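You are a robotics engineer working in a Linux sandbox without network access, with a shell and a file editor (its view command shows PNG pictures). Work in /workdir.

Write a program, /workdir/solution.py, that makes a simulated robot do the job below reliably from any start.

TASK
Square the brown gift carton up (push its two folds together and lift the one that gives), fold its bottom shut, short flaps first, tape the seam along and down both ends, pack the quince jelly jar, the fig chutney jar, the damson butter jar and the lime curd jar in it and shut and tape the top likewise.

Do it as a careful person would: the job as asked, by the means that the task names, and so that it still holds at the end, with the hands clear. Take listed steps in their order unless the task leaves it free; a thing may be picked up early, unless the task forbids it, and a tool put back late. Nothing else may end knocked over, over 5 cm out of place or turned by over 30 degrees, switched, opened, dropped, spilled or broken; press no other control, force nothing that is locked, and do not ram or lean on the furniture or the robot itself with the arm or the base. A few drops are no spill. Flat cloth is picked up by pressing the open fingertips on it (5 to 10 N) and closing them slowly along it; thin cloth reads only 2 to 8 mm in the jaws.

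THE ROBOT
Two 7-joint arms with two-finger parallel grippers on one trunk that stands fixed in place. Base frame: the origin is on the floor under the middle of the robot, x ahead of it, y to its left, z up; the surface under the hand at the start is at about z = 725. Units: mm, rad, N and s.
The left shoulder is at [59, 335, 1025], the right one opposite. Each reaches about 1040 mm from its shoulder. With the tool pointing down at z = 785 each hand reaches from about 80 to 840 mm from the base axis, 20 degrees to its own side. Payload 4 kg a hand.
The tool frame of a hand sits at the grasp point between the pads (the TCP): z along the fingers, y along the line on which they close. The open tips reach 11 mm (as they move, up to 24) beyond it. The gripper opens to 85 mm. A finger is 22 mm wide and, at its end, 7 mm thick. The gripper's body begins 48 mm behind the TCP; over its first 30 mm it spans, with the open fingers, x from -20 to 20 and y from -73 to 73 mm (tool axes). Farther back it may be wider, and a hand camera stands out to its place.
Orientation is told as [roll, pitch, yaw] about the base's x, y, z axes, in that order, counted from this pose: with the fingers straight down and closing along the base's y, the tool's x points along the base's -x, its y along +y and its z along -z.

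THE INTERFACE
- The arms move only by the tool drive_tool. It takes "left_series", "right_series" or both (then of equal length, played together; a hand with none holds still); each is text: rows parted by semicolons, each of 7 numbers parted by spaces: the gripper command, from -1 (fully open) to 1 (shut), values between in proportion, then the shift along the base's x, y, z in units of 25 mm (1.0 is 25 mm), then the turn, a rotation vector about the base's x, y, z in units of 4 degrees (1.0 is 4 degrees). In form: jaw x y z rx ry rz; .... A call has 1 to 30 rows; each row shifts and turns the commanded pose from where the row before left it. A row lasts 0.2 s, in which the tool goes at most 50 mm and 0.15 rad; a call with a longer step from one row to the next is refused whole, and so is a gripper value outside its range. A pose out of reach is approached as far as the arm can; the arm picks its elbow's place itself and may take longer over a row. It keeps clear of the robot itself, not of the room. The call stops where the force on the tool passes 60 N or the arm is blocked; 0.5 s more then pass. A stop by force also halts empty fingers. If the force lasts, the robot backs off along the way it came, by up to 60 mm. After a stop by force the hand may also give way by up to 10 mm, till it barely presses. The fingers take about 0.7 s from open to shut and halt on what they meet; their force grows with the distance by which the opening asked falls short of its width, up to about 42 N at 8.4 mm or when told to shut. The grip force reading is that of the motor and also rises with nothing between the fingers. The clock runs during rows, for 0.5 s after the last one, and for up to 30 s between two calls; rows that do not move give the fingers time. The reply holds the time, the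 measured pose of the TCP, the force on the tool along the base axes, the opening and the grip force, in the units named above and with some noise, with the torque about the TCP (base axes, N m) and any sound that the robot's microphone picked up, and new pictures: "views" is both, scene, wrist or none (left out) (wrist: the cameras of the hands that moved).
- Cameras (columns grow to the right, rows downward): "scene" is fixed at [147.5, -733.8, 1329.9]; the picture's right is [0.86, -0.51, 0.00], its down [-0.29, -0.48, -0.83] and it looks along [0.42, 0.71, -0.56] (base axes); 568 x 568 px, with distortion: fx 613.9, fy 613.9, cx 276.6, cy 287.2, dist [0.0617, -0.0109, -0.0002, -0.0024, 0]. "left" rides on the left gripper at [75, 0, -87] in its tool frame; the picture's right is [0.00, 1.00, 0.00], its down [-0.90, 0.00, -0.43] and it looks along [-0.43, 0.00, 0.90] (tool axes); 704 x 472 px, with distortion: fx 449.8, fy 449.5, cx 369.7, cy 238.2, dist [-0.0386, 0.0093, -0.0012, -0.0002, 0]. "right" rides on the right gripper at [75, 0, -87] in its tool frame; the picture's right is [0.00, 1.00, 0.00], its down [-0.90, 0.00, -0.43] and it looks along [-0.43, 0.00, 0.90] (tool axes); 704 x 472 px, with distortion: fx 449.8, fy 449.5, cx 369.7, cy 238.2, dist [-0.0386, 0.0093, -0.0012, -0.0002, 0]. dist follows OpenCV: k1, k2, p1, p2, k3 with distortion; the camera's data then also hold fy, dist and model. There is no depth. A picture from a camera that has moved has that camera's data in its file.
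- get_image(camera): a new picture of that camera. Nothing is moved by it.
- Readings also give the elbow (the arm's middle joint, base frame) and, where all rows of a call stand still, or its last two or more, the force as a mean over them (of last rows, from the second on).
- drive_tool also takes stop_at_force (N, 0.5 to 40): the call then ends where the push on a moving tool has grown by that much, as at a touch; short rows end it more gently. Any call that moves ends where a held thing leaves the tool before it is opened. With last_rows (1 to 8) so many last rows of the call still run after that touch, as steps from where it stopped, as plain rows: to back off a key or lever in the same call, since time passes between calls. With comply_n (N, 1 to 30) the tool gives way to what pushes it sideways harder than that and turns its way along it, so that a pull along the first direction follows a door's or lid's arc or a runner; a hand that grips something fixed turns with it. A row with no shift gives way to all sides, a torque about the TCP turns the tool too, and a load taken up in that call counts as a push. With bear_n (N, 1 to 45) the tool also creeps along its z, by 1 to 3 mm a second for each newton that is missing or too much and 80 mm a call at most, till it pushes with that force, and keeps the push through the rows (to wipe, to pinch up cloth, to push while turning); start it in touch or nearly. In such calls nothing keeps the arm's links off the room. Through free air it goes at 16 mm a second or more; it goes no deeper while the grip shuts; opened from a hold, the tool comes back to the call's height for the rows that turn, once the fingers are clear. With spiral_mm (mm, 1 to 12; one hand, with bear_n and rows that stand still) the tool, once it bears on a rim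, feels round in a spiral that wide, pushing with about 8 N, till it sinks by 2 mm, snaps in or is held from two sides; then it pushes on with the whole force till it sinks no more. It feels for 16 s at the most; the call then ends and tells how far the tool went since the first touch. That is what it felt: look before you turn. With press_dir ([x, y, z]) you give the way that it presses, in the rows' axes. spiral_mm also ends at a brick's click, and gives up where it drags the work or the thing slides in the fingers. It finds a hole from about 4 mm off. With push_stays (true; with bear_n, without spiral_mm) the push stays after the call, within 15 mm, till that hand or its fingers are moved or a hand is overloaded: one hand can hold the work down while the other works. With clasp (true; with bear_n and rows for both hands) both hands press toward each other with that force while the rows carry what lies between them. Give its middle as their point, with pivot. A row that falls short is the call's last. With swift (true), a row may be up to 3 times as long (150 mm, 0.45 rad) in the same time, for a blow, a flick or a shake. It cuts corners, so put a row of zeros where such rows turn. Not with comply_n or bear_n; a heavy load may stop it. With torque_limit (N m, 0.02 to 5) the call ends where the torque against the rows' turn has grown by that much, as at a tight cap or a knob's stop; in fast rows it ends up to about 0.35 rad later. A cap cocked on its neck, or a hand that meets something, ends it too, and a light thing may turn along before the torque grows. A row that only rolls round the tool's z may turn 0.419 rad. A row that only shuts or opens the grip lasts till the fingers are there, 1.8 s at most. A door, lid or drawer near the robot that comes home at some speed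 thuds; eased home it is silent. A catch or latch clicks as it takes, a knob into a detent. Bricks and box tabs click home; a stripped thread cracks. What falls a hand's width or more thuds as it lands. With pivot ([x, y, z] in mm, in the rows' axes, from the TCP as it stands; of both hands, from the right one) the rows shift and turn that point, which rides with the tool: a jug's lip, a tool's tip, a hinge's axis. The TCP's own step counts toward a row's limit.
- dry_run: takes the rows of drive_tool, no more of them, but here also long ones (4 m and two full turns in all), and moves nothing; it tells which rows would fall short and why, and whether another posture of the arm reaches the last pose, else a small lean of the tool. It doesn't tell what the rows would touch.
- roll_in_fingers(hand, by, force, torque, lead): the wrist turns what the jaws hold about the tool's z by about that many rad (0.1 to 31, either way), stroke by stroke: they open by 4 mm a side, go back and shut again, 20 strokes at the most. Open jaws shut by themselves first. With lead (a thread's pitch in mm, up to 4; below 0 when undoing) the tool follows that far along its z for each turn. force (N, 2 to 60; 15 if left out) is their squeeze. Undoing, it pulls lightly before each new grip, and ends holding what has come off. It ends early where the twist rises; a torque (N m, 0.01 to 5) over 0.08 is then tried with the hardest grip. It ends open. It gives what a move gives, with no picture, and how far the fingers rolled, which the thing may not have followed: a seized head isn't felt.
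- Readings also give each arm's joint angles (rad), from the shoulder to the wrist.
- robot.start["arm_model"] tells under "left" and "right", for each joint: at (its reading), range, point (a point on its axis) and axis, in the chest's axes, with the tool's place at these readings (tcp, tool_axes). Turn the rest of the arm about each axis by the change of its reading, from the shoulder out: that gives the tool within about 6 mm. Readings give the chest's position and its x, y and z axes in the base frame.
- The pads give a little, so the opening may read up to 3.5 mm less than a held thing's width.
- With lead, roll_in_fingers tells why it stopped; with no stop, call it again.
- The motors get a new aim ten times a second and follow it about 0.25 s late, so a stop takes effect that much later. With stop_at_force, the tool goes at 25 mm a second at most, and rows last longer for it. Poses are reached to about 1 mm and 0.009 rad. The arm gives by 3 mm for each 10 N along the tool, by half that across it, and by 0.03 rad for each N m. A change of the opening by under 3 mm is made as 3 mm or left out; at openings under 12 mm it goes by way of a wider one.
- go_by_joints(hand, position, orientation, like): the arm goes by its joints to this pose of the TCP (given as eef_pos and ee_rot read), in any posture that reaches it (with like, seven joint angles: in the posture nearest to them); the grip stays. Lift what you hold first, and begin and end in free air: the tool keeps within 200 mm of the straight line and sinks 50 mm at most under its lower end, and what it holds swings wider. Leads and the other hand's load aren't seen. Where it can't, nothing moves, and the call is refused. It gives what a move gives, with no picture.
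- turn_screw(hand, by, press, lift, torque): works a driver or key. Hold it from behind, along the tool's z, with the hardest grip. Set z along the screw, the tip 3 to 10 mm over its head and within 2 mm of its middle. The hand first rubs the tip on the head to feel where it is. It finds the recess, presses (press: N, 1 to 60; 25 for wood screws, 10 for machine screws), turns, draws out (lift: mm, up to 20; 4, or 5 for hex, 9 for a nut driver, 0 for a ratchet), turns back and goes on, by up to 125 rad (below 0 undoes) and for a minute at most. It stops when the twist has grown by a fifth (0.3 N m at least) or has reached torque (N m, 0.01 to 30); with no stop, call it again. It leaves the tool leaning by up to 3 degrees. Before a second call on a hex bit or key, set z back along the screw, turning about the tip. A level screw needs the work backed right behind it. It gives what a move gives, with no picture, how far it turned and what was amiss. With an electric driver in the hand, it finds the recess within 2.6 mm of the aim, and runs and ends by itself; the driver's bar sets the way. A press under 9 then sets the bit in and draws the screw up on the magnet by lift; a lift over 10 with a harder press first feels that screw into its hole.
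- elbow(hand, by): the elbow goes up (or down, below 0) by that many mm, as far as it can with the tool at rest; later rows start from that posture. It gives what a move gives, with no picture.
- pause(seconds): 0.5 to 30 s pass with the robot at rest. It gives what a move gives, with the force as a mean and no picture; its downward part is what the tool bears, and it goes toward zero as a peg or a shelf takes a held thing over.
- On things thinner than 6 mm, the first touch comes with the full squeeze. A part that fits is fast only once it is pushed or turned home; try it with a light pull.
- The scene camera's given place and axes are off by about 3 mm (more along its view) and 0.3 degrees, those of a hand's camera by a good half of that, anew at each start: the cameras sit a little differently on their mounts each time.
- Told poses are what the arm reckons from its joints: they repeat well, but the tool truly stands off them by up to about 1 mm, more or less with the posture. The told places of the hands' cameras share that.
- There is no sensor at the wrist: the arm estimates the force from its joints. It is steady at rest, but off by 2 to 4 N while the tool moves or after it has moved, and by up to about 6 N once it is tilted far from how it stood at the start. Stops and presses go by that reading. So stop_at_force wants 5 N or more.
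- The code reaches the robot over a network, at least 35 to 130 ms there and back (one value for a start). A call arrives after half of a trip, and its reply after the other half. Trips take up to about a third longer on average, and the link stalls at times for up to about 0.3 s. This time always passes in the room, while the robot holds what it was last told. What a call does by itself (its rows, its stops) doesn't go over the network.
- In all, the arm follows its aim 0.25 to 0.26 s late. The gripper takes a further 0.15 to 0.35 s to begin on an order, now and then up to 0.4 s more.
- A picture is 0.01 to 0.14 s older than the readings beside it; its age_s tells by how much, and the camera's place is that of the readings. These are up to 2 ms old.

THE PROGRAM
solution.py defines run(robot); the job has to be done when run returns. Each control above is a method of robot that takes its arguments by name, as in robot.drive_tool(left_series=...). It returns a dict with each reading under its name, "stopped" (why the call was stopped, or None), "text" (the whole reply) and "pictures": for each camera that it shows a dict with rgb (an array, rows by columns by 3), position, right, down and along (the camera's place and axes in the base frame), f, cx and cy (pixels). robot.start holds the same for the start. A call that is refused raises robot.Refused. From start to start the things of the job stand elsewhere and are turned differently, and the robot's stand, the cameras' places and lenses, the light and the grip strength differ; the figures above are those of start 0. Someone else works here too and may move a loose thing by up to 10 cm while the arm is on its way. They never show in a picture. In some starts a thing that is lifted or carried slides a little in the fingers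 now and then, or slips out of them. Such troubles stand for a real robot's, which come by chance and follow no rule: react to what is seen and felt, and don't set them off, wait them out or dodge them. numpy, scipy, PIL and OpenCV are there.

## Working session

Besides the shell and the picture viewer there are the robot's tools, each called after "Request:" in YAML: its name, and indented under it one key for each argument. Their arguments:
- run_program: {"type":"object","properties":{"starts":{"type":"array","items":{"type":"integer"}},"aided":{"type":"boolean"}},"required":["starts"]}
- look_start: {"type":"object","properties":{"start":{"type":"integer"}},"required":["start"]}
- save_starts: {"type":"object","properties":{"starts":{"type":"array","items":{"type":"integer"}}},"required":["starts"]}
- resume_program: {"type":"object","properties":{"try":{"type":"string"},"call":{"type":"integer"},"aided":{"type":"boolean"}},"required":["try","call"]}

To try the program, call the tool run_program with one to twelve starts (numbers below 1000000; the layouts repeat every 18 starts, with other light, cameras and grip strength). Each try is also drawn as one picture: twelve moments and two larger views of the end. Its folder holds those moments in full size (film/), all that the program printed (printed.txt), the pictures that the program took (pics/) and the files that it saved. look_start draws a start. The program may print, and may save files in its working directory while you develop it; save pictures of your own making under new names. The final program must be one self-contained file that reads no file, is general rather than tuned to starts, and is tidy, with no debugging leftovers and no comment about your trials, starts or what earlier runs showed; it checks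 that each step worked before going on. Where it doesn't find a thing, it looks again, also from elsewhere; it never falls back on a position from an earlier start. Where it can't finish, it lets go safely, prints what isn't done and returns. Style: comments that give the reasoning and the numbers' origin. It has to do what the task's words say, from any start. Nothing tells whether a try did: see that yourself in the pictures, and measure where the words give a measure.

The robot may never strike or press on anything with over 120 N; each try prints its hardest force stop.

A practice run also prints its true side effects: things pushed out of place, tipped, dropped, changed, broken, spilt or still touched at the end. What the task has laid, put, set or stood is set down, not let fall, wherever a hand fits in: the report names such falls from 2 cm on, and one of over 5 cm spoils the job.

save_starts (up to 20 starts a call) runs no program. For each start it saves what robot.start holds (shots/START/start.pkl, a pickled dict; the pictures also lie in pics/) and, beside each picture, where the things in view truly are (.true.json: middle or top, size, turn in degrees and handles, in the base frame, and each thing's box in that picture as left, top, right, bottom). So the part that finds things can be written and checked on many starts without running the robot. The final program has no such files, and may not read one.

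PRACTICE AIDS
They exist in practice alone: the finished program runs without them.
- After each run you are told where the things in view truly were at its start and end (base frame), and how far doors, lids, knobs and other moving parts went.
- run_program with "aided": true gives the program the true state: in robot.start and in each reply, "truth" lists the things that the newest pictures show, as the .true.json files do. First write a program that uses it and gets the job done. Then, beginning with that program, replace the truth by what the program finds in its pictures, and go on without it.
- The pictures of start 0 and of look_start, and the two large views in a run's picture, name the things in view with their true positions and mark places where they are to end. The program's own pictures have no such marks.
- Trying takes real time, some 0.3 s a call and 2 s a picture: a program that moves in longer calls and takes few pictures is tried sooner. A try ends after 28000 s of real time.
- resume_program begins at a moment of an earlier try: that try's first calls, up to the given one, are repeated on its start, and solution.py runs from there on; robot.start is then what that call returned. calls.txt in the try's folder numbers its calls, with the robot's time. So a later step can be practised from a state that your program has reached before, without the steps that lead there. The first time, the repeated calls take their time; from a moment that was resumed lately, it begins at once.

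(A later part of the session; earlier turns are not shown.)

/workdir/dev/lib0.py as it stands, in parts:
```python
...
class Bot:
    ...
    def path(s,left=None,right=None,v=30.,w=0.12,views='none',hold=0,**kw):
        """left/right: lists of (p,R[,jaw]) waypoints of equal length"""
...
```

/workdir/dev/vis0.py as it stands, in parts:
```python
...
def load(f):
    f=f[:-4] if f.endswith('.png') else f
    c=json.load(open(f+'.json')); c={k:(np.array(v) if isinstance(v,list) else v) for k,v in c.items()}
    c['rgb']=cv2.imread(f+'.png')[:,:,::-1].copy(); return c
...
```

```bash
cd /workdir; cat src/e_steps.py
```

```text
# ---------------------------------------------------------------- the steps


def on_flap(box, outward, along, angle, axes):
    """Waypoint of shut fingers that fold a flap inward by angle, touching its outer face.

    The flap's crease lies toward outward from the box's middle. The fingers start near the
    flap's end and work toward its middle as it goes down, where it no longer slips off them.
    """
    crease = outward * (HALF_LENGTH if outward[0] else HALF_WIDTH) + along
    up_flap = UP * cos(angle) - outward * sin(angle)
    face = UP * sin(angle) + outward * cos(angle)
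    stand_off = BOARD / 2 + 11 * abs(axes[:, 0] @ face)  # an edge of the fingertips touches first
    point = crease + up_flap * (61 - 18 * sin(max(angle, 0))) + face * stand_off
    return box.waypoint(point, axes, tip(0), SHUT)


def shifted(waypoint, by):
    return (waypoint[0] + by, *waypoint[1:])


def holding_gun(part, at, axes):
    """The waypoint that brings a part of the gun to a point, with the gun turned to these axes."""
    return at + axes @ (GUN_GRIP - part), axes @ HAND_ON_GUN


def rolled_up(gun, share):
    """The gun on its way from its side (share 0) to nearly upright (1), its heel on the table.

    Lifted flat, its head would twist it out of the pads; upright, they bear it squarely.
    """
    axes = (turn(UP, gun.yaw + (-35 - gun.yaw) * share) @ turn(EY, 25 * share ** 2)
            @ turn(EX, 75 * share))
    return holding_gun(HEEL, gun.at(*HEEL) + UP * 12 * np.hypot(*axes[2, :2]), axes)


def gun_route(gun):
    """From the heel's last touch to beside the station, within the reach of the wrist."""
    return [(rolled_up(gun, 1)[0] + 100 * UP, turn(UP, -30) @ turn(EY, 45) @ turn(EX, 90) @ HAND_ON_GUN),
            (vec(500, -420, 1050), turn(EY, 65) @ turn(EX, 90) @ HAND_ON_GUN)]


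class Job:
    def __init__(self, robot):
        self.arms = Arms(robot)
        self.eyes = Eyes(self.arms)
        self.gun = self.tray = self.carton = None  # where each was last seen
        self.flat_place = self.station = None

    def rest(self, left, right):
        self.arms.rest("right", right)
        self.arms.rest("left", left)

    def survey(self):
        """Find the tray and the gun, and choose the working places between them."""
        self.rest(90, -180)
        self.tray = self.eyes.tray(vec(500, 110, 0))
        self.gun = self.eyes.gun(vec(480, -520, 0))
        # Within this patch both arms reach the folds, and the left one the lying tube's flap.
        places = [Frame((x, y, TABLE), 0) for x in range(490, 551, 5) for y in range(-310, -159, 3)]
        self.flat_place = max(places, key=lambda place: min(self.room_for_flat(place), 20)
                              - 0.05 * flat_distance(place.origin, (500, -215))).origin
        self.station = vec(465, min(-200, self.tray.outline[:, 1].min() - 115), TABLE)
        self.carton = Frame(self.flat_place, 0)

    def room_for_flat(self, flat):
        """The least gap between the things around and the flat carton with a hand at each fold."""
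        tall = [(*jar[:2], JAR_RADIUS) for jar in self.tray.jars.values()]
        tall += [(*self.gun.at(x, y)[:2], radius) for x, y, radius in GUN_DISCS]
        every = tall + [(x, y, 0) for x, y in self.tray.outline]

        def gap(discs, half_size):
            discs = np.array(discs)
            beyond = np.abs((discs[:, :2] - flat.origin[:2]) @ flat.axes[:2, :2]) - half_size
            return np.min(np.linalg.norm(np.maximum(beyond, 0), axis=1)
                          + np.minimum(beyond.max(axis=1), 0) - discs[:, 2])

        # The carton itself, the fingertips, and the fingers' wider links above them.
        return min(gap(every, (HALF_TUBE, HALF_FLAT)), gap(every, (10, HALF_FLAT + 31)),
                   gap(tall, (47, HALF_FLAT + 44)))

    # ---- squaring up

    def line_up(self):
        """Slide the flat carton to where each hand has one of its folds on its own side."""
        for _ in range(7):
            self.rest(90, -90)
            flat = self.carton = self.eyes.flat(self.carton.origin)
            miss = flat_distance(self.flat_place, flat.origin)
            if abs(flat.yaw) < 6 and (miss < 5 or miss < 20 and self.room_for_flat(flat) > 5):
                return
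            self.slide(flat)
        raise Trouble("the flat carton does not slide into place")

    def slide(self, flat):
        """Two fingertips pressed on the carton drag it: they grip it better than the table does."""
        arms = self.arms
        swing = np.clip(-flat.yaw, -48, 48)
        start = Frame(flat.origin, -swing / 2)
        across = flat.axes.T @ start.axes[:, 1]
        spread = 1 / max(abs(across[0]) / (HALF_TUBE - 22), abs(across[1]) / (HALF_FLAT - 25))

        def finger(side, place, height):
            return place.waypoint((0, side * spread, height), leaning(side, 15, 90 * side), tip(-1), SHUT)

        arms.both(finger, [(start, 200), (start, 30)])
        arms.both(finger, [(start, 14)], step=5, rest=2)
        for hand in HANDS:
            if arms.press(hand, 7, depth=14, unloaded=arms.force(hand)[2]) < 4:
                raise Trouble("the fingers do not feel the flat carton")
        depth = {SIDE[hand]: arms.aim[hand][0][2] - finger(SIDE[hand], start, 0)[0][2] for hand in HANDS}
        # Lying far askew, it first goes to the middle, so that its corners swing clear.
        askew = abs(flat.yaw) > 35
        goal = vec(455, *self.flat_place[1:]) if abs(flat.yaw) > 48 else self.flat_place
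        stages = [(Frame(flat.origin + (goal - flat.origin) * min(1, t * (2 if askew else 1)),
                         start.yaw + swing * (max(0, 2 * t - 1) if askew else t)),)
                  for t in np.linspace(0, 1, 9)[1:]]
        arms.both(lambda side, place: finger(side, place, depth[side]), stages, step=10, swing=0.06)
        arms.both(finger, [(*stages[-1], 200)])
        self.carton = Frame(goal, flat.yaw + swing)

    def push_folds(self):
        """Push the two folds together, lift the one that gives, and bend the creases well over."""
        arms, flat = self.arms, self.carton
        height = {1: 0.0, -1: 0.0}

        def at_fold(side, inward, lift):
            point = (0, side * (HALF_FLAT - inward), height[side] + lift[side < 0])
            return flat.waypoint(point, leaning(side, 6, 90 * side), tip(1), SHUT)

        def above_table(hand, edge):
            p, axes = arms.pose(hand)
            return (p + axes @ tip(edge))[2] - TABLE

        # The folds are 7 mm thick, so each hand feels for the table to get its height right.
        arms.both(at_fold, [(-7, (200, 200)), (-7, (30, 30))])
        arms.both(at_fold, [(-7, (12, 12))], step=6)
        arms.both(at_fold, [(-7, (0.5, 0.5))], step=3, rest=2)
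        table = {SIDE[hand]: above_table(hand, -1) for hand in HANDS}
        if max(table.values()) > 3:
            raise Trouble("a finger came down on something beside the fold")
        # The left fold is met at its middle, the right one a little higher, so the left gives.
        wanted = {1: table[1] + 3.5, -1: table[-1] + 5.4}
        height.update(wanted)
        for _ in range(3):
            arms.both(at_fold, [(-3, (0, 0))], rest=1)
            errors = {SIDE[hand]: wanted[SIDE[hand]] - above_table(hand, 1) for hand in HANDS}
            if max(map(abs, errors.values())) < 0.4:
                break
            for side in errors:
                height[side] += 0.7 * errors[side]
        arms.both(at_fold, [(6, (0, 0))], step=2, rest=2)
        height.update(wanted)
        for stage in ((6, (20, 0)), (12, (20, 0)), (16, (32, 8)), (20, (44, 16))):
            arms.both(at_fold, [stage], step=3, rest=2)

        def opened(side, corner, rise, left_lean, right_lean, squeeze):
            """The lower crease stays on the table, the short wall beside it rises by rise, and
            the corners at the fingers are open by corner."""
            wall, slope = (FLAT_LONG, corner - rise) if side > 0 else (FLAT_SHORT, rise)
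            lean = left_lean if side > 0 else right_lean
            point = (0, HALF_FLAT - FLAT_LONG + side * (wall * cos(slope) - squeeze),
                     max(4 + wall * sin(slope), table[side] + 1.5 + 22 * sin(lean)))
            return flat.waypoint(point, leaning(side, lean, 90 * side), tip(1), SHUT)

        stages = np.array([(40, 21, 12, 12, 9), (60, 33, 18, 18, 2), (90, 53, 25, 25, -2),
                           (110, 66, 35, 35, -2), (125, 78, 40, 40, -2), (100, 75, 32, 32, -2),
                           (80, 72, 28, 22, -2), (60, 58, 25, 15, -2), (45, 45, 25, 15, -8)], float)
        arms.both(opened, stages[:1], step=8, rest=1)
        for before, stage in zip(stages, stages[1:]):
            arms.both(opened, np.linspace(before, stage, 5)[1:], step=8, rest=1)
            if arms.force("left")[1] - arms.force("right")[1] > 40:
                raise Trouble("neither fold gives")
        arms.move(**{hand: [(arms.aim[hand][0] + flat.axes @ vec(0, SIDE[hand] * out, up), None)
                            for out, up in ((22, 25), (40, 220))] for hand in HANDS})

    def stand_up(self):
        """Take the lying tube by a bottom flap, bend it square, and stand it bottom up."""
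        arms = self.arms
        self.rest(90, -90)
        tube = self.carton = self.eyes.tube(self.carton.origin)
        arms.rest("right", -90)
        # The level hand comes from the left front: straight from the front is the robot's trunk.
        axes = turn(UP, -45) @ turn(EY, -90) @ turn(UP, 90) @ DOWN
        pinch = vec(-WALL / 2 - 45, -10, 0)
        take = tube.waypoint(pinch, axes, opening=60)
        back = tube.axes @ vec(-60, 0, 0)
        # Between level and upright the hand swings 35 degrees to the left. The straight way leads
        # through the stretched wrist, from which it may come out wound up to its stop.
        halfway = turn(UP, 35) @ turn(EY, 45) @ axes
        arms.go("left", (vec(470, -120, 1040), halfway, 60), shifted(take, back + 140 * UP), shifted(take, back))
        arms.go("left", take, step=15)
        if not 2 < arms.grip("left", SHUT) < 6:
            raise Trouble("the left hand missed the flap")

        def upright(crease, yaw):
            """The pinched flap straight up, the middle of its crease at this point."""
            return Frame(crease, yaw).waypoint(turn(EY, 90) @ (pinch + WALL / 2 * EX), turn(EY, 90) @ axes)

        # It hangs clear of the jars and the gun, with its far wall in the left hand.
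        crease = vec(530, -230, CREASES["bottom"] + 75)
        arms.go("left", (at_height(take[0], 1000), None), (vec(470, -210, 1060), halfway),
                upright(crease + 30 * UP, 35), upright(crease, 0), carrying=["left"])

        def near_wall(corner):
            point = crease + vec(-FLAT_SHORT * sin(corner) - BOARD, FLAT_SHORT * cos(corner) - 60, 45)
            return point, leaning(-1, 30, -90)

        # The creases spring back by some 50 degrees, so they are bent that far beyond square.
        corner = tube.corner - 4
        point, slant = near_wall(corner)
        arms.go("right", (point - 80 * slant[:, 2], slant, 55))
        arms.go("right", (point, slant), step=15)
        if not 2 < arms.grip("right", SHUT) < 6:
            raise Trouble("the right hand missed the flap")
        arms.go("right", *map(near_wall, np.linspace(corner, 137, 9)[1:]), step=15, carrying=HANDS)
        arms.wait(3)
        arms.go("right", *map(near_wall, np.linspace(137, 92, 6)[1:]), step=15, carrying=HANDS)
        arms.grip("right", 40)
        arms.withdraw("right", 80)
        arms.go("right", (REST["right"] + vec(0, -50, 20), yawed(-90)))

        down = upright(at_height(self.station, CREASES["bottom"]) + HALF_WIDTH * EY, 90)
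        arms.go("left", shifted(down, 75 * UP), shifted(down, 12 * UP), carrying=["left"])
        arms.go("left", shifted(down, -1 * UP), step=4, stop_at_force=12)
        arms.grip("left", 40)
        arms.shift("left", -60 * down[1][:, 2] + 30 * UP)
        self.carton = Frame(self.station, 0)

    # ---- shutting an end

    def fold(self, end):
        """Fold the short flaps, then the long ones. The left hand ends holding the seam shut."""
        arms = self.arms
        self.rest(0, -90)
        box = self.carton = self.eyes.open_box(self.carton.origin, end)
        arms.rest("right", -180)

        def short_flap(side, angle, lift=0):
            axes = turn(EY, -10 * side) @ yawed(90 * side - 90)
            return shifted(on_flap(box, -side * EX, 0, angle, axes), lift * UP)

        # Held 15 degrees past flat for a while, they stay more than half shut.
        arms.both(short_flap, [(-22, 80), (-22, -3)])
        arms.both(short_flap, [(angle, -3) for angle in range(0, 106, 15)], step=12)
        arms.wait(6)
        arms.both(short_flap, [(80,), (60,), (40, 10)], step=15)

        # The left hand's open fingers keep both down while the right long flap comes over.
        start = -55 if end == "top" else -25  # the top's long flaps were spread for packing
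        slant = leaning(-1, 28, 90)
        right_flap = [on_flap(box, -EY, 35 * EX, angle, slant) for angle in (*range(start, 85, 12), 91)]
        outside = box.axes @ vec(0, -20, 0)
        arms.go("right", (box.at(60, -20, 125), box.axes @ leaning(-1, 15, 180)),
                (box.at(60, -170, 150), None), shifted(right_flap[0], outside + 80 * UP),
                shifted(right_flap[0], outside))
        keep = [box.waypoint((0, 32, height), leaning(1, 15, 270), tip(1, OPEN), OPEN) for height in (116, 56, -12)]
        arms.go("left", (box.at(-60, 20, 125), box.axes @ leaning(1, 15, 0)),
                (box.at(-30, 70, 140), box.axes @ leaning(1, 15, 90), OPEN),
                (None, box.axes @ leaning(1, 15, 180)), *keep[:2])
        arms.go("left", keep[2], step=10)
        unloaded = arms.force("right")[2]
        arms.go("right", *right_flap, step=8, rest=1)
        # Folding the last flap takes some 5 N sideways, which only this press holds the box against.
        if arms.press("right", 19, depth=12, unloaded=unloaded) < 12:
            raise Trouble("the right hand does not feel its long flap")

        def astride(angle, opening=50):
            """The left long flap stands between the jaws and the outer finger folds it, so that
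            in the end one finger stands on each long flap."""
            radius = 60 - 13 * sin(max(angle, 0))
            point = (-58, HALF_WIDTH - radius * sin(angle) + BOARD / 2 * cos(angle) - 25,
                     radius * cos(angle) + BOARD / 2 * sin(angle))
            return box.waypoint(point, turn(EY, -10) @ DOWN, tip(1, 50), opening)

        arms.withdraw("left", 110)
        over = shifted(astride(start, 76), box.axes @ vec(0, 10, 0))
        arms.go("left", (box.at(-60, 160, 130), box.axes @ yawed(180), 76), (None, box.axes @ yawed(90)),
                (None, over[1]), shifted(over, 70 * UP), over, rest=1)
        unloaded = arms.force("left")[2]
        arms.go("left", *map(astride, (*range(start // 2, 80, 14), 85)), step=12, rest=1)
        # The flaps' springs take up to 9 N; the rest keeps the box from sliding under the gun.
        if arms.press("left", 13, depth=12, unloaded=unloaded) < 8:
            raise Trouble("the left hand does not feel the long flaps")
        arms.withdraw("right", 110)
        arms.go("right", (box.at(110, -150, 190), None), (None, yawed(-180)))
        self.carton = self.eyes.held_box(box.origin, end)

    def take_gun(self):
        arms = self.arms
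        arms.rest("right", -180)
        gun = self.gun = self.eyes.gun(self.eyes.gun(self.gun.origin).origin, height=980)
        take = (*holding_gun(vec(0, 0, 0), gun.origin, gun.axes), 50)
        arms.go("right", shifted(take, 60 * UP))
        arms.go("right", take, step=12)
        if not 19 < arms.grip("right", SHUT) < 26:
            raise Trouble("the right hand missed the gun's handle")
        arms.go("right", *(rolled_up(gun, share) for share in np.linspace(0, 1, 11)[1:]),
                *gun_route(gun), swing=0.08, carrying=["right"])

    def put_gun_back(self):
        arms, gun = self.arms, self.gun
        route = gun_route(gun)
        arms.go("right", (vec(450, -400, 1130), route[-1][1]), *route[::-1],
                shifted(rolled_up(gun, 1), 10 * UP), swing=0.1, carrying=["right"])
        arms.go("right", *(rolled_up(gun, share) for share in np.linspace(1, 0, 11)), step=12, swing=0.08)
        arms.grip("right", 50)
        arms.shift("right", 200 * UP)

    def roll_tape(self):
        """Up the far wall, along the seam, down the near wall, and cut."""
        arms = self.arms
        top = Frame(self.carton.at(0, 0, BOARD / 2), self.carton.yaw)

        def roller(x, z, pitch):
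            return holding_gun(ROLLER, top.at(x, 0, z), top.axes @ turn(EY, pitch) @ turn(EX, 90))

        def roll(*stages, step=5):
            arms.go("right", *(roller(*stage) for stage in stages), step=step, rest=1, carrying=["right"])

        start = roller(130, 60, 100)
        arms.go("right", shifted(start, -100 * EY), start, carrying=["right"])
        arms.go("right", roller(128, -41, 104), roller(118, -41, 104), step=20, rest=2, carrying=["right"])
        unloaded = arms.torque("right")[1]
        for x in (110, 106, 103, 100, 97):
            roll((x, -41, 104))
            if unloaded - arms.torque("right")[1] > 0.95:
                break
        for z in (-28, -16, -6):
            roll((x, z, 104), step=4)
        roll((104, -3, 102), (109, 2, 102), (108, 9, 102), (101, 14, 100), (93, 14, 95), (91, 10, 90), step=4)
        for x in (75, 50, 25):
            roll((x, 10, 90), step=6)

        # The tape now holds the seam, and the left hand makes way by moving to the box's edge.
        aside = top.waypoint((-65, 50, 4), leaning(1, 40, 0), vec(0, 7, 24), SHUT)
        arms.go("left", (arms.aim["left"][0] + 60 * UP, None), shifted(aside, vec(0, 20, 56)), aside, rest=1)
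        arms.press("left", 10, depth=16, unloaded=arms.force("left")[2])

        for stage in ((0, 8.5, 75), (-25, 6.5, 60), (-50, 5, 50), (-75, 5, 35), (-90, 5, 20)):
            roll(stage, step=6)
        roll((-98, 7, 20), (-104, 3, 20), (-106, -4, 20), (-104, -10, 20), step=4)
        for z in (-25, -38):
            roll((-102, z, 20))
        roll((-125, -38, 20), (-125, -35, 40), (-118, -28, 55), (-118, -28, 70), step=8)
        for x in (-114, -111, -108):
            arms.sounds.clear()
            roll((x, -28, 70), step=3)
            if "snap" in arms.sounds:
                break
        arms.go("right", roller(-135, -25, 70), roller(-135, 50, 70), carrying=["right"])
        arms.withdraw("left", 100)

    def tape(self, end):
        self.take_gun()
        self.roll_tape()
        self.put_gun_back()
        self.rest(90, -90)
        self.carton = self.eyes.shut_box(self.carton.origin, end)

    # ---- turning over and packing

    def turn_over(self):
        """Clasp the long walls between both hands' fingertips and roll the box end over end."""
        arms, box = self.arms, self.carton
        below = 60  # under the shut end, near the box's centre of weight

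        def clasp(side, place, roll, slope, squeeze=4.5):
            """The fingers slope down at the walls, and one edge of their tips bears on them."""
            edge = 1 if slope >= 0 else -1
            spin = turn(EY, roll)
            point = vec(0, side * (73.3 - 0.85 * abs(sin(slope)) - squeeze), 11 * edge)
            return place.waypoint(spin @ point, spin @ leaning(side, 90 - slope, 90 * side), tip(edge, 50), 50)

        def between(a, b, share):
            return Frame(a.origin + (b.origin - a.origin) * share, a.yaw + (b.yaw - a.yaw) * share)

        start = Frame(box.at(0, 0, -below), box.yaw)
        lifted, aloft = Frame(start.at(0, 0, 70), box.yaw), Frame((480, -150, 950), 0)
        over, down = (Frame(self.station + (below + 1 + lift) * UP, 0) for lift in (72, 0))
        arms.both(clasp, [(Frame(start.at(0, 0, 150), box.yaw), 0, 45, -35), (start, 0, 45, -25), (start, 0, 45, -8)], rest=1)
        unloaded = arms.force("left")[1] - arms.force("right")[1]
        arms.both(clasp, [(start, 0, 45)], step=4, rest=1)
        if arms.force("left")[1] - arms.force("right")[1] - unloaded < 8:
            raise Trouble("the hands do not feel the box between them")
        shares = np.linspace(0, 1, 8)[1:]
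        arms.both(clasp, [(lifted, 0, 45)] + [(between(lifted, aloft, t), 0, 45 * (1 - t)) for t in shares], step=15)
        arms.both(clasp, [(aloft, roll, 0) for roll in range(10, 181, 10)], swing=0.1)
        arms.both(clasp, [(between(aloft, over, t), 180, -55 * t) for t in shares], step=15)
        arms.both(clasp, [(down, 180, -55)], step=8)
        arms.both(clasp, [(down, 180, -55, -20), (Frame(down.at(0, 0, 220), 0), 180, -55, -35)])
        self.carton = down

    def spread_flaps(self):
        """Bend the long top flaps outward, so that a hand fits in."""
        arms = self.arms
        self.rest(270, -90)
        box = self.carton = self.eyes.open_box(self.carton.origin, "top")
        arms.rest("right", -270)

        def inside(side, angle, radius, lift=0):
            point = (0, side * (HALF_WIDTH + radius * sin(angle) - BOARD / 2 * cos(angle)),
                     radius * cos(angle) + BOARD / 2 * sin(angle) + lift)
            return box.waypoint(point, leaning(side, 30, 270 * side), tip(1, 50), 50)

        # Held at 68 degrees for a while, they spring back to about half of that.
        arms.both(inside, [(-20, 58, 90), (-20, 58)])
        arms.both(inside, [(angle, 55) for angle in (0, 20, 35, 50, 68)], step=10)
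        arms.wait(4)
        arms.both(inside, [(45, 56), (20, 58), (0, 60, 10), (0, 60, 120)], step=15)

    def pack(self, name, x, y, yaw):
        arms = self.arms
        self.rest(yaw, -90)
        box = self.carton = self.eyes.open_box(self.carton.origin, "top")
        arms.rest("right", -90)
        yaw += box.yaw
        jar = self.eyes.jar(name, self.tray.jars.get(name, self.tray.origin), yaw)
        # The hand leans toward its camera, away from the flap behind it.
        axes = turn(UP, yaw) @ turn(EY, -8) @ DOWN
        take = at_height(jar.origin, LID_HEIGHT - 5)
        arms.go("left", (take + 45 * UP, axes, 75))
        arms.go("left", (take, axes), step=15)
        if not 46 < arms.grip("left", 45) < 53:
            raise Trouble(f"the left hand missed the {name} jar")
        place = at_height(box.at(x, y), take[2] + BOARD)
        over = (at_height(box.origin, 970), turn(EX, -10) @ axes)
        arms.go("left", (at_height(take, 970), None), over, (at_height((box.origin + place) / 2, 900), axes),
                (place + 70 * UP, axes), (place + 8 * UP, axes), carrying=["left"])
        arms.go("left", (place - 8 * UP, axes), stop_at_force=6)
        arms.grip("left", 62)
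        arms.go("left", (place + 60 * UP, axes), over)
```

```bash
cd /workdir; grep -n "roll_tape" runs/049_start2/log.txt | cut -c1-200 | sed -n '1,200p' | awk '{print}' | tail -36
```

```text
357:[314] 781 roll_tape:691 L(413,-202,847) F-2,1,12 w51.1 R*(660,-202,1068) F-1,0,-0 w22.0 Ty0.07
358:[315] 783 roll_tape:692 L(413,-202,847) F-2,2,12 w51.1 R*(660,-202,962) F-2,1,1 w22.0 Ty0.04
359:[316] 784 roll_tape:695 L(413,-202,847) F-2,2,12 w51.1 R*(652,-202,962) F-2,2,1 w22.0 Ty-0.14
360:[317] 785 roll_tape:695 L(413,-202,847) F-2,2,12 w51.1 R*(649,-202,963) F-1,3,2 w22.0 Ty-0.37
361:[318] 786 roll_tape:695 L(413,-202,847) F-2,2,12 w51.1 R*(646,-202,962) F0,2,2 w22.0 Ty-0.66 heard: rip
362:[319] 787 roll_tape:695 L(413,-202,847) F-2,2,12 w51.1 R*(644,-203,962) F2,2,2 w22.4 Ty-0.8
363:[320] 788 roll_tape:695 L(413,-202,847) F-2,2,12 w51.1 R*(641,-202,963) F2,2,-0 w22.8 Ty-0.92
364:[321] 790 roll_tape:699 L(413,-202,847) F-2,2,12 w51.1 R*(641,-202,975) F2,3,1 w22.8 Ty-0.96 heard: rip
365:[322] 791 roll_tape:699 L(413,-202,847) F-2,2,12 w51.1 R*(640,-202,987) F2,1,1 w22.8 Ty-0.82
366:[323] 793 roll_tape:699 L(413,-202,847) F-2,2,12 w51.1 R*(640,-202,997) F2,2,1 w22.8 Ty-0.78 heard: rip
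367:[324] 798 roll_tape:700 L(413,-202,847) F-2,2,12 w51.1 R*(588,-202,1030) F0,3,9 w22.0 Ty-0.15
368:[325] 799 roll_tape:702 L(413,-202,847) F-2,2,12 w51.1 R*(572,-202,1030) F-1,3,9 w22.0 Ty0.14
369:[326] 801 roll_tape:702 L(413,-202,847) F-2,2,12 w51.1 R*(547,-202,1031) F-1,2,11 w22.0 Ty0.09 heard: rip
370:[327] 803 roll_tape:702 L(413,-202,847) F-2,2,12 w51.1 R*(522,-202,1030) F-1,3,11 w22.0 Ty0.14 heard: rip
371:[328] 806 roll_tape:706 L*(398,-140,850) F1,2,-4 w0.0 R(522,-202,1030) F-1,2,11 w22.0 Ty0.14
372:[329] 807 roll_tape:707 L*(399,-140,849) F0,1,-4 w0.0 R(522,-202,1030) F-1,2,11 w22.0 Ty0.16
373:[330] 808 roll_tape:707 L*(399,-140,847) F0,1,-4 w0.0 R(522,-202,1030) F-1,2,11 w22.0 Ty0.15
374:[331] 809 roll_tape:707 L*(399,-140,847) F1,0,-3 w0.0 R(522,-202,1030) F-1,2,11 w22.0 Ty0.16
375:[332] 810 roll_tape:707 L*(399,-140,846) F1,1,-0 w0.0 R(522,-202,1030) F-1,2,11 w22.0 Ty0.14
376:[333] 811 roll_tape:707 L*(399,-140,846) F0,2,2 w0.0 R(522,-202,1030) F-1,2,11 w22.0 Ty0.15
377:[334] 812 roll_tape:707 L*(399,-140,846) F0,2,4 w0.0 R(522,-202,1030) F-1,2,11 w22.0 Ty0.15
378:[335] 813 roll_tape:707 L*(399,-140,846) F-0,3,7 w0.0 R(522,-201,1030) F-1,2,11 w22.0 Ty0.14
379:[336] 816 roll_tape:710 L(399,-140,846) F-0,3,7 w0.0 R*(446,-201,1032) F-1,4,12 w22.0 Ty-0.52 heard: rip
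380:[337] 819 roll_tape:710 L(399,-140,846) F-0,4,7 w0.0 R*(372,-202,1017) F-1,3,10 w22.4 Ty-0.98 heard: rip, rip
381:[338] 822 roll_tape:710 L(399,-140,846) F-0,3,7 w0.0 R*(316,-202,1000) F-1,3,7 w22.4 Ty-1.05 heard: rip
382:[339] 826 roll_tape:710 L(399,-140,846) F-0,4,7 w0.0 R*(251,-202,967) F-2,2,4 w22.4 Ty-0.83 heard: rip, rip
383:[340] 829 roll_tape:710 L(399,-140,846) F-0,3,7 w0.0 R*(205,-201,926) F-3,2,4 w22.4 Ty-0.79 heard: rip
384:[341] 831 roll_tape:711 L(399,-140,846) F0,3,7 w0.0 R*(183,-201,916) F-15,0,10 w22.4 Ty-1.11
385:[342] 833 roll_tape:713 L(404,-140,846) F5,1,5 w0.0 R*(184,-201,901) F-15,2,12 w24.4 Ty-1.3
386:[343] 834 roll_tape:713 L(403,-140,846) F6,1,4 w0.0 R*(185,-201,887) F-16,2,12 w26.4 Ty-1.47
387:[344] 840 roll_tape:714 L(403,-140,846) F5,1,5 w0.0 R*(311,-202,987) F-2,2,1 w22.4 Ty0.08 heard: rip
388:[345] 842 roll_tape:717 L(403,-140,846) F5,1,5 w0.0 R*(315,-202,987) F-2,2,1 w22.4 Ty0.06
389:[346] 843 roll_tape:717 L(403,-140,846) F5,1,5 w0.0 R*(318,-202,987) F-2,3,0 w22.4 Ty-0.03
390:[347] 844 roll_tape:717 L(403,-140,846) F5,1,5 w0.0 R*(321,-202,987) F-3,3,-0 w22.4 Ty-0.04
391:[348] 845 roll_tape:720 L(403,-140,846) F5,2,6 w0.0 R*(294,-202,1066) F-3,3,-0 w22.4 Ty0.08
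392:[349] 846 roll_tape:721 L*(398,-76,916) F1,0,-3 w0.0 R(294,-202,1065) F-3,3,-0 w22.4 Ty-0.04
```

```bash
cd /workdir; cat dev/vis0.py dev/mont.py; python - <<'E'
import pickle,glob
for f in sorted(glob.glob('runs/04[7-9]*/look_*.pkl')):
    n,a,k,v=pickle.load(open(f,'rb')); print(f[5:],n,a,k,[round(x) for x in v['position']]) if '049_start1/' in f else 0
print(v.keys())
E
ls runs/04[6-9]*/ | head -80; nproc
```

```text
import json,cv2,numpy as np
def load(f):
    f=f[:-4] if f.endswith('.png') else f
    c=json.load(open(f+'.json')); c={k:(np.array(v) if isinstance(v,list) else v) for k,v in c.items()}
    c['rgb']=cv2.imread(f+'.png')[:,:,::-1].copy(); return c
def Kof(c): return np.array([[c['f'],0,c['cx']],[0,c['fy'],c['cy']],[0,0,1.]])
def Rof(c): return np.array([c['right'],c['down'],c['along']])
def project(c,P):
    P=np.asarray(P,float); sh=P.shape[:-1]; q=(P.reshape(-1,3)-c['position'])@Rof(c).T
    x=q[:,0]/q[:,2]; y=q[:,1]/q[:,2]; k1,k2,p1,p2,k3=c['dist']; r2=x*x+y*y; d=1+k1*r2+k2*r2*r2+k3*r2**3
    u=c['f']*(x*d+2*p1*x*y+p2*(r2+2*x*x))+c['cx']; v=c['fy']*(y*d+p1*(r2+2*y*y)+2*p2*x*y)+c['cy']
    bad=(q[:,2]<1)|(r2>2); u[bad]=-1e4; v[bad]=-1e4
    return np.stack([u,v],-1).reshape(*sh,2)
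def ray(c,uv):
    n=cv2.undistortPoints(np.asarray(uv,float).reshape(-1,1,2),Kof(c),np.asarray(c['dist'],float)).reshape(-1,2)
    d=np.c_[n,np.ones(len(n))]@Rof(c); return d/np.linalg.norm(d,axis=1)[:,None]
def onz(c,uv,z):
    d=ray(c,uv); return c['position']+d*((z-c['position'][2])/d[:,2])[:,None]
def tri(obs):
    M=np.zeros((3,3)); b=np.zeros(3)
    for c,uv in obs:
        d=ray(c,[uv])[0]; N=np.eye(3)-np.outer(d,d); M+=N; b+=N@c['position']
    return np.linalg.solve(M,b)
def ortho(c,o,ex,ey,xr,yr,s):
    X,Y=np.meshgrid(np.arange(xr[0],xr[1],1/s),np.arange(yr[1],yr[0],-1/s))
    uv=project(c,np.asarray(o)+X[...,None]*np.asarray(ex)+Y[...,None]*np.asarray(ey)).astype(np.float32)
    return cv2.remap(c['rgb'],uv[...,0],uv[...,1],cv2.INTER_CUBIC)
def grid(im,xr,yr,s,st=10):
    im=im.copy()
    for x in range(int(np.ceil(xr[0]/st))*st,int(xr[1]),st):
        for y in range(int(np.ceil(yr[0]/st))*st,int(yr[1]),st):
            cv2.circle(im,(int(round((x-xr[0])*s)),int(round((yr[1]-y)*s))),1,(0,255,255),-1)
        cv2.putText(im,str(x),(int((x-xr[0])*s)-10,12),0,0.35,(255,255,255),1)
    for y in range(int(np.ceil(yr[0]/st))*st,int(yr[1]),st): cv2.putText(im,str(y),(0,int((yr[1]-y)*s)+4),0,0.35,(255,255,255),1)
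    return im
import sys,cv2,numpy as np,os
# mont.py out cols scale files...
out,cols,sc=sys.argv[1],int(sys.argv[2]),float(sys.argv[3]); fs=sys.argv[4:]
ims=[]
for f in fs:
    im=cv2.imread(f); im=cv2.resize(im,None,fx=sc,fy=sc,interpolation=cv2.INTER_AREA if sc<1 else cv2.INTER_CUBIC)
    cv2.putText(im,os.path.basename(f)[:-4],(5,18),0,0.6,(0,255,255),2); ims.append(im)
H=max(i.shape[0] for i in ims); W=max(i.shape[1] for i in ims)
rows=(len(ims)+cols-1)//cols
M=np.zeros((rows*H,cols*W,3),np.uint8)
for k,i in enumerate(ims): M[k//cols*H:k//cols*H+i.shape[0],k%cols*W:k%cols*W+i.shape[1]]=i
cv2.imwrite(out,M)
049_start1/look_01.pkl find_tray () {} [500, 109, 1201]
049_start1/look_02.pkl find_tray () {} [552, 87, 1200]
049_start1/look_03.pkl find_gun () {} [504, -519, 1150]
049_start1/look_04.pkl find_flat () {} [502, -223, 1270]
049_start1/look_05.pkl find_flat () {} [594, -253, 1269]
049_start1/look_06.pkl find_flat () {} [501, -223, 1270]
049_start1/look_07.pkl find_tube () {} [506, -224, 1250]
049_start1/look_08.pkl find_open_box ('bottom',) {} [466, -199, 1272]
049_start1/look_09.pkl find_shut_box ('bottom',) {'held': True} [518, -200, 1162]
049_start1/look_10.pkl find_gun () {} [538, -543, 1150]
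049_start1/look_11.pkl find_gun () {} [537, -542, 979]
049_start1/look_12.pkl find_shut_box ('bottom',) {} [459, -200, 1192]
049_start1/look_13.pkl find_open_box ('top',) {} [465, -199, 1203]
049_start1/look_14.pkl find_open_box ('top',) {} [465, -200, 1202]
049_start1/look_15.pkl find_jar ('quince jelly',) {} [600, 202, 974]
049_start1/look_16.pkl find_open_box ('top',) {} [466, -199, 1202]
049_start1/look_17.pkl find_jar ('fig chutney',) {} [514, 63, 975]
049_start1/look_18.pkl find_open_box ('top',) {} [464, -199, 1203]
049_start1/look_19.pkl find_jar ('damson butter',) {} [513, 38, 974]
049_start1/look_20.pkl find_open_box ('top',) {} [464, -198, 1203]
049_start1/look_21.pkl find_jar ('lime curd',) {} [576, 51, 975]
049_start1/look_22.pkl find_open_box ('top',) {} [464, -199, 1203]
049_start1/look_23.pkl find_shut_box ('top',) {'held': True} [524, -199, 1095]
049_start1/look_24.pkl find_gun () {} [538, -542, 1150]
049_start1/look_25.pkl find_gun () {} [539, -540, 979]
049_start1/look_26.pkl find_shut_box ('top',) {} [464, -199, 1123]
dict_keys(['position', 'right', 'down', 'along', 'f', 'cx', 'cy', 'fy', 'dist', 'model', 'age_s', 'rgb', 'truth'])
runs/046_start0/:
calls.txt
film
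film.png
pics
printed.txt
solution.py
survey.pkl

runs/046_start1/:
calls.txt
film
film.png
pics
printed.txt
solution.py
survey.pkl

runs/046_start2/:
calls.txt
film
film.png
pics
printed.txt
solution.py
survey.pkl

runs/046_start4/:
calls.txt
film
film.png
pics
printed.txt
solution.py
survey.pkl

runs/046_start5/:
calls.txt
film
film.png
pics
printed.txt
solution.py
survey.pkl

runs/046_start6/:
calls.txt
film
film.png
pics
printed.txt
solution.py
survey.pkl

runs/047_start1/:
calls.txt
film
film.png
log.txt
look_01.pkl
look_02.pkl
look_03.pkl
look_04.pkl
look_05.pkl
look_06.pkl
look_07.pkl
pics
printed.txt
solution.py

runs/047_start15/:
calls.txt
film
film.png
log.txt
look_01.pkl
look_02.pkl
look_03.pkl
look_04.pkl
look_05.pkl
2
```

```bash
cd /workdir; for s in 2 1; do echo "== start $s"; grep -n "roll_tape" runs/049_start$s/log.txt | grep -v ":70[67] " | sed 's/^[0-9]*://; s/roll_tape//' | cut -c1-160 | if [ $s = 2 ]; then head -26; else tail -24; fi; done; cat runs/049_start2/printed.txt | tail -30; grep -A3 "find_shut_box" runs/049_start2/log.txt | grep -v "^\[" | cut -c1-200
```

```text
== start 2
[143] 330 :691 L(408,-203,916) F-1,2,11 w51.6 R*(655,-208,1136) F-2,3,-0 w22.0 Ty-0.08
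[144] 332 :692 L(408,-202,916) F-1,2,11 w51.6 R*(656,-207,1031) F-1,3,1 w22.0 Ty-0.1
[145] 334 :695 L(408,-202,916) F-1,2,11 w51.6 R*(648,-207,1031) F-1,2,-1 w22.0 Ty-0.19
[146] 335 :695 L(408,-202,916) F-1,2,11 w51.6 R*(644,-208,1031) F2,2,-1 w22.0 Ty-0.52
[147] 336 :695 L(408,-202,916) F-1,2,11 w51.6 R*(642,-208,1031) F2,2,-0 w22.0 Ty-0.68 heard: rip
[148] 337 :695 L(408,-202,916) F-1,2,11 w51.6 R*(640,-209,1032) F2,1,0 w22.4 Ty-0.76
[149] 338 :695 L(408,-202,916) F-1,2,11 w51.6 R*(637,-209,1032) F2,2,0 w22.8 Ty-0.86
[150] 339 :699 L(407,-202,916) F-1,2,11 w51.6 R*(637,-208,1044) F1,1,1 w22.8 Ty-0.71 heard: rip
[151] 341 :699 L(407,-202,916) F-1,2,11 w51.6 R*(636,-208,1056) F1,2,1 w22.8 Ty-0.75
[152] 342 :699 L(407,-202,916) F-2,2,11 w51.6 R*(636,-208,1065) F2,3,0 w22.8 Ty-0.72 heard: rip
[153] 347 :700 L(408,-202,916) F-1,2,10 w51.6 R*(583,-205,1099) F-0,3,9 w22.0 Ty0.0
[154] 349 :702 L(408,-202,916) F-1,2,10 w51.6 R*(568,-205,1099) F0,3,9 w22.0 Ty0.08 heard: rip
[155] 350 :702 L(408,-202,916) F-1,2,10 w51.6 R*(542,-204,1099) F-0,3,10 w22.0 Ty-0.01 heard: rip
[156] 352 :702 L(408,-202,916) F-1,2,10 w51.6 R*(517,-203,1099) F-2,2,9 w22.0 Ty0.2 heard: rip
[167] 368 :710 L(396,-139,915) F0,1,10 w0.0 R*(441,-200,1100) F-0,3,11 w22.0 Ty-0.43 heard: rip
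[168] 372 :710 L(396,-139,915) F0,1,10 w0.0 R*(367,-197,1085) F-2,3,9 w22.4 Ty-0.78 heard: rip
[169] 374 :710 L(396,-139,915) F0,1,10 w0.0 R*(311,-196,1068) F-1,3,9 w22.4 Ty-1.16 heard: rip, rip
[170] 378 :710 L(396,-139,915) F0,1,10 w0.0 R*(247,-193,1036) F-4,3,5 w22.4 Ty-0.83 heard: rip, rip
[171] 381 :710 L(396,-139,915) F0,1,10 w0.0 R*(200,-192,994) F-1,2,4 w22.4 Ty-0.99 heard: rip
[172] 384 :711 L(399,-139,915) F3,0,9 w0.0 R*(185,-191,979) F-5,2,-1 w22.0 Ty0.33 heard: rip
[173] 385 :713 L(399,-139,915) F3,0,9 w0.0 R*(186,-191,964) F-8,3,-1 w22.0 Ty0.53 heard: rip
[174] 386 :713 L(399,-139,915) F3,0,9 w0.0 R*(186,-192,951) F-7,2,-0 w22.4 Ty0.46 heard: rip
[175] 393 :714 L(399,-139,915) F2,1,9 w0.0 R*(307,-196,1056) F-3,2,1 w22.0 Ty0.02
[176] 394 :717 L(399,-139,915) F3,1,9 w0.0 R*(310,-196,1055) F-4,2,1 w22.0 Ty0.16 heard: snap
[177] 395 :720 L(399,-139,915) F3,0,8 w0.0 R*(290,-195,1134) F-2,2,-0 w22.0 Ty-0.05
[178] 396 :721 L*(399,-73,984) F2,2,-3 w0.0 R(289,-195,1134) F-2,3,-0 w22.0 Ty-0.03
== start 1
[300] 745 :695 L(413,-202,847) F0,-1,14 w49.3 R*(653,-201,961) F3,4,2 w22.0 Ty-0.17
[301] 746 :695 L(413,-202,847) F0,-1,14 w49.3 R*(649,-201,962) F4,2,2 w22.0 Ty-0.53
[302] 747 :695 L(413,-202,847) F0,-1,14 w49.3 R*(647,-201,962) F7,4,3 w22.0 Ty-0.87 heard: rip
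[303] 748 :695 L(413,-202,847) F-0,-1,14 w49.3 R*(645,-201,962) F9,3,2 w22.0 Ty-1.1
[304] 750 :699 L(413,-202,847) F-0,-1,14 w49.3 R*(644,-201,975) F7,4,2 w22.0 Ty-1.09 heard: rip
[305] 751 :699 L(413,-202,847) F0,-1,14 w49.3 R*(644,-201,986) F6,4,2 w22.3 Ty-0.99
[306] 753 :699 L(413,-202,847) F-0,-1,14 w49.3 R*(644,-201,996) F8,4,2 w22.3 Ty-1.12 heard: rip
[307] 758 :700 L(413,-202,847) F0,-2,13 w49.3 R*(588,-200,1029) F3,4,12 w22.0 Ty0.07 heard: rip
[308] 759 :702 L(413,-202,847) F0,-2,13 w49.3 R*(572,-200,1029) F2,3,10 w22.0 Ty0.03 heard: rip
[309] 761 :702 L(413,-202,847) F0,-2,13 w49.3 R*(547,-200,1029) F4,4,9 w22.0 Ty-0.02 heard: rip
[310] 763 :702 L(413,-202,847) F0,-2,13 w49.3 R*(522,-200,1029) F3,4,12 w22.0 Ty-0.03 heard: rip
[319] 776 :710 L(400,-138,845) F0,2,10 w0.0 R*(446,-200,1030) F4,4,13 w22.0 Ty-0.54 heard: rip
[320] 780 :710 L(400,-138,845) F0,2,10 w0.0 R*(372,-200,1016) F1,3,11 w22.0 Ty-0.81 heard: rip, rip
[321] 783 :710 L(400,-138,845) F0,2,10 w0.0 R*(316,-201,1000) F3,4,10 w22.0 Ty-1.07 heard: rip
[322] 786 :710 L(400,-138,845) F0,2,10 w0.0 R*(251,-200,967) F2,4,9 w22.0 Ty-1.05 heard: rip, rip
[323] 789 :710 L(400,-138,845) F0,2,10 w0.0 R*(205,-201,925) F3,2,8 w22.0 Ty-1.29 heard: rip
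[324] 792 :711 L(400,-138,845) F1,2,10 w0.0 R*(184,-200,915) F-10,1,14 w22.3 Ty-1.29
[325] 793 :713 L(404,-138,845) F6,1,9 w0.0 R*(192,-200,894) F-1,3,0 w22.0 Ty0.4 heard: rip
[326] 795 :713 L(404,-138,845) F6,1,9 w0.0 R*(193,-201,880) F-2,4,2 w22.0 Ty0.21 heard: rip
[327] 801 :714 L(404,-138,845) F6,1,9 w0.0 R*(312,-201,986) F3,6,2 w22.0 Ty-0.06
[328] 802 :717 L(404,-138,845) F6,1,9 w0.0 R*(315,-201,986) F2,2,4 w22.0 Ty0.01
[329] 803 :717 L(404,-138,845) F6,1,9 w0.0 R*(317,-201,986) F-1,2,4 w22.0 Ty0.34 heard: snap
[330] 804 :720 L(404,-138,845) F6,1,9 w0.0 R*(295,-200,1064) F4,3,2 w22.0 Ty-0.22
[331] 806 :721 L*(400,-73,917) F2,-2,-0 w0.0 R(295,-201,1064) F4,4,2 w22.0 Ty-0.15
survey [] call 0 t 0.0
line_up [] call 7 t 23.2
push_folds [] call 50 t 103.4
stand_up [] call 71 t 144.3
fold ['bottom'] call 95 t 200.5
tape ['bottom'] call 133 t 302.9
turn_over [] call 187 t 428.1
spread_flaps [] call 195 t 451.7
pack ['quince jelly', 0, -37, 270] call 206 t 498.1
pack ['fig chutney', 0, 37, 90] call 221 t 539.2
pack ['damson butter', 46, 0, 0] call 236 t 577.5
pack ['lime curd', -46, 0, 180] call 251 t 611.7
fold ['top'] call 266 t 648.6
tape ['top'] call 304 t 752.0
find_shut_box ('bottom',) true [459.0, -200.5, 892.0] -2.1 flaps=[89.7, 89.7, 90.0, 90.0]
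== tape ['bottom'] 133
--
find_shut_box ('bottom',) true [460.5, -194.2, 892.0] -1.8 flaps=[90.0, 90.0, 90.3, 90.3]
== turn_over [] 187
--
find_shut_box ('top',) true [464.0, -200.0, 823.0] 0.0 flaps=[90.0, 90.0, 90.3, 90.3]
== tape ['top'] 304
--
find_shut_box ('top',) true [476.0, -196.5, 823.0] 3.2 flaps=[90.0, 90.0, 90.3, 90.3]
```

```bash
cd /workdir; cat > dev/ds.py <<'E'
import pickle,glob,cv2,numpy as np,sys,os
def load(f):
    n,a,k,v=pickle.load(open(f,'rb')); v['rgb']=cv2.imdecode(v['rgb'],1)[:,:,::-1].copy(); return n,a,k,v
def looks(name,pat='runs/*/look_*.pkl'):
    for f in sorted(glob.glob(pat)):
        n,a,k,v=pickle.load(open(f,'rb'))
        if n==name: v['rgb']=cv2.imdecode(v['rgb'],1)[:,:,::-1].copy(); yield f[5:-4].replace('_start','s').replace('/look',''),a,k,v
def mont(ims,out,cols,sc=1.0):
    L=[]
    for t,im in ims:
        im=cv2.resize(np.ascontiguousarray(im[:,:,::-1]),None,fx=sc,fy=sc,interpolation=cv2.INTER_AREA if sc<1 else cv2.INTER_CUBIC); cv2.putText(im,t,(4,14),0,0.45,(0,0,0),3); cv2.putText(im,t,(4,14),0,0.45,(0,255,255),1); L.append(im)
    H=max(i.shape[0] for i in L); W=max(i.shape[1] for i in L); M=np.zeros(((len(L)+cols-1)//cols*H,cols*W,3),np.uint8)
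    for k,i in enumerate(L): M[k//cols*H:k//cols*H+i.shape[0],k%cols*W:k%cols*W+i.shape[1]]=i
    cv2.imwrite(out,M)
E
python - <<'E'
import sys; sys.path.insert(0,'dev')
from ds import *
ims=[(f'{i}',load(f'runs/049_start1/look_{i:02d}.pkl')[3]['rgb']) for i in (2,3,5,7,8,9,11,12,13,15,22,23)]
mont(ims,'tmp/m.png',3,0.7)
E
```

```text
(no output)
```

View /workdir/tmp/m.png

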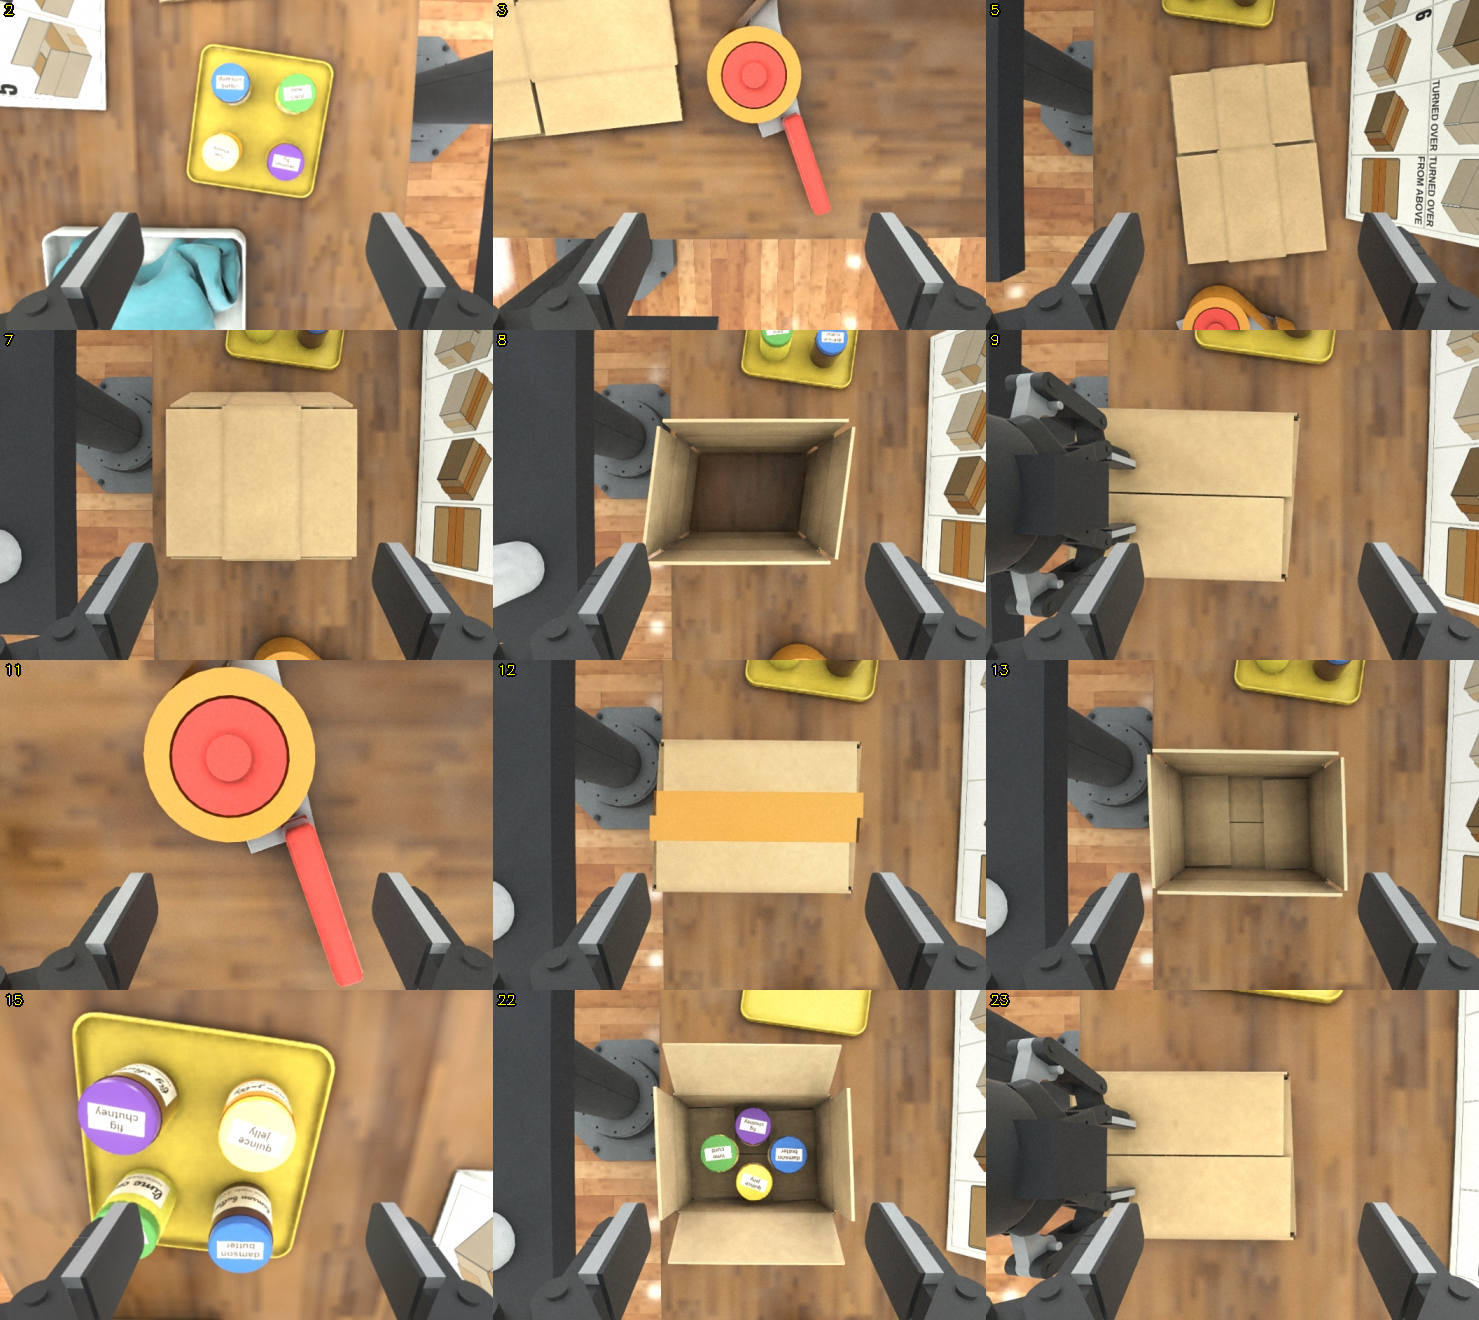

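```bash
cd /workdir; ls runs/049_start2/film | tail -5; python - <<'E'
import sys; sys.path.insert(0,'dev')
from ds import *
ims=[]
for s in (1,2):
  L=[x for x in looks('find_shut_box',f'runs/049_start{s}/look_*.pkl') if not x[2]]
  for t,a,k,v in L: ims.append((t+a[0],v['rgb'][70:370,190:570]))
mont(ims,'tmp/m.png',4,1.0)
E
sed -n 1,3p runs/049_start2/calls.txt | cut -c1-200; grep -i -o '"[^"]*tape[^"]*": *[^,]*' -r shots/0/pics/*.true.json | head
```

```text
07_347s.png
08_487s.png
09_677s.png
10_752s.png
11_877s.png
1 2.0 s drive_tool
2 12.2 s go_by_joints
3 13.1 s drive_tool
```

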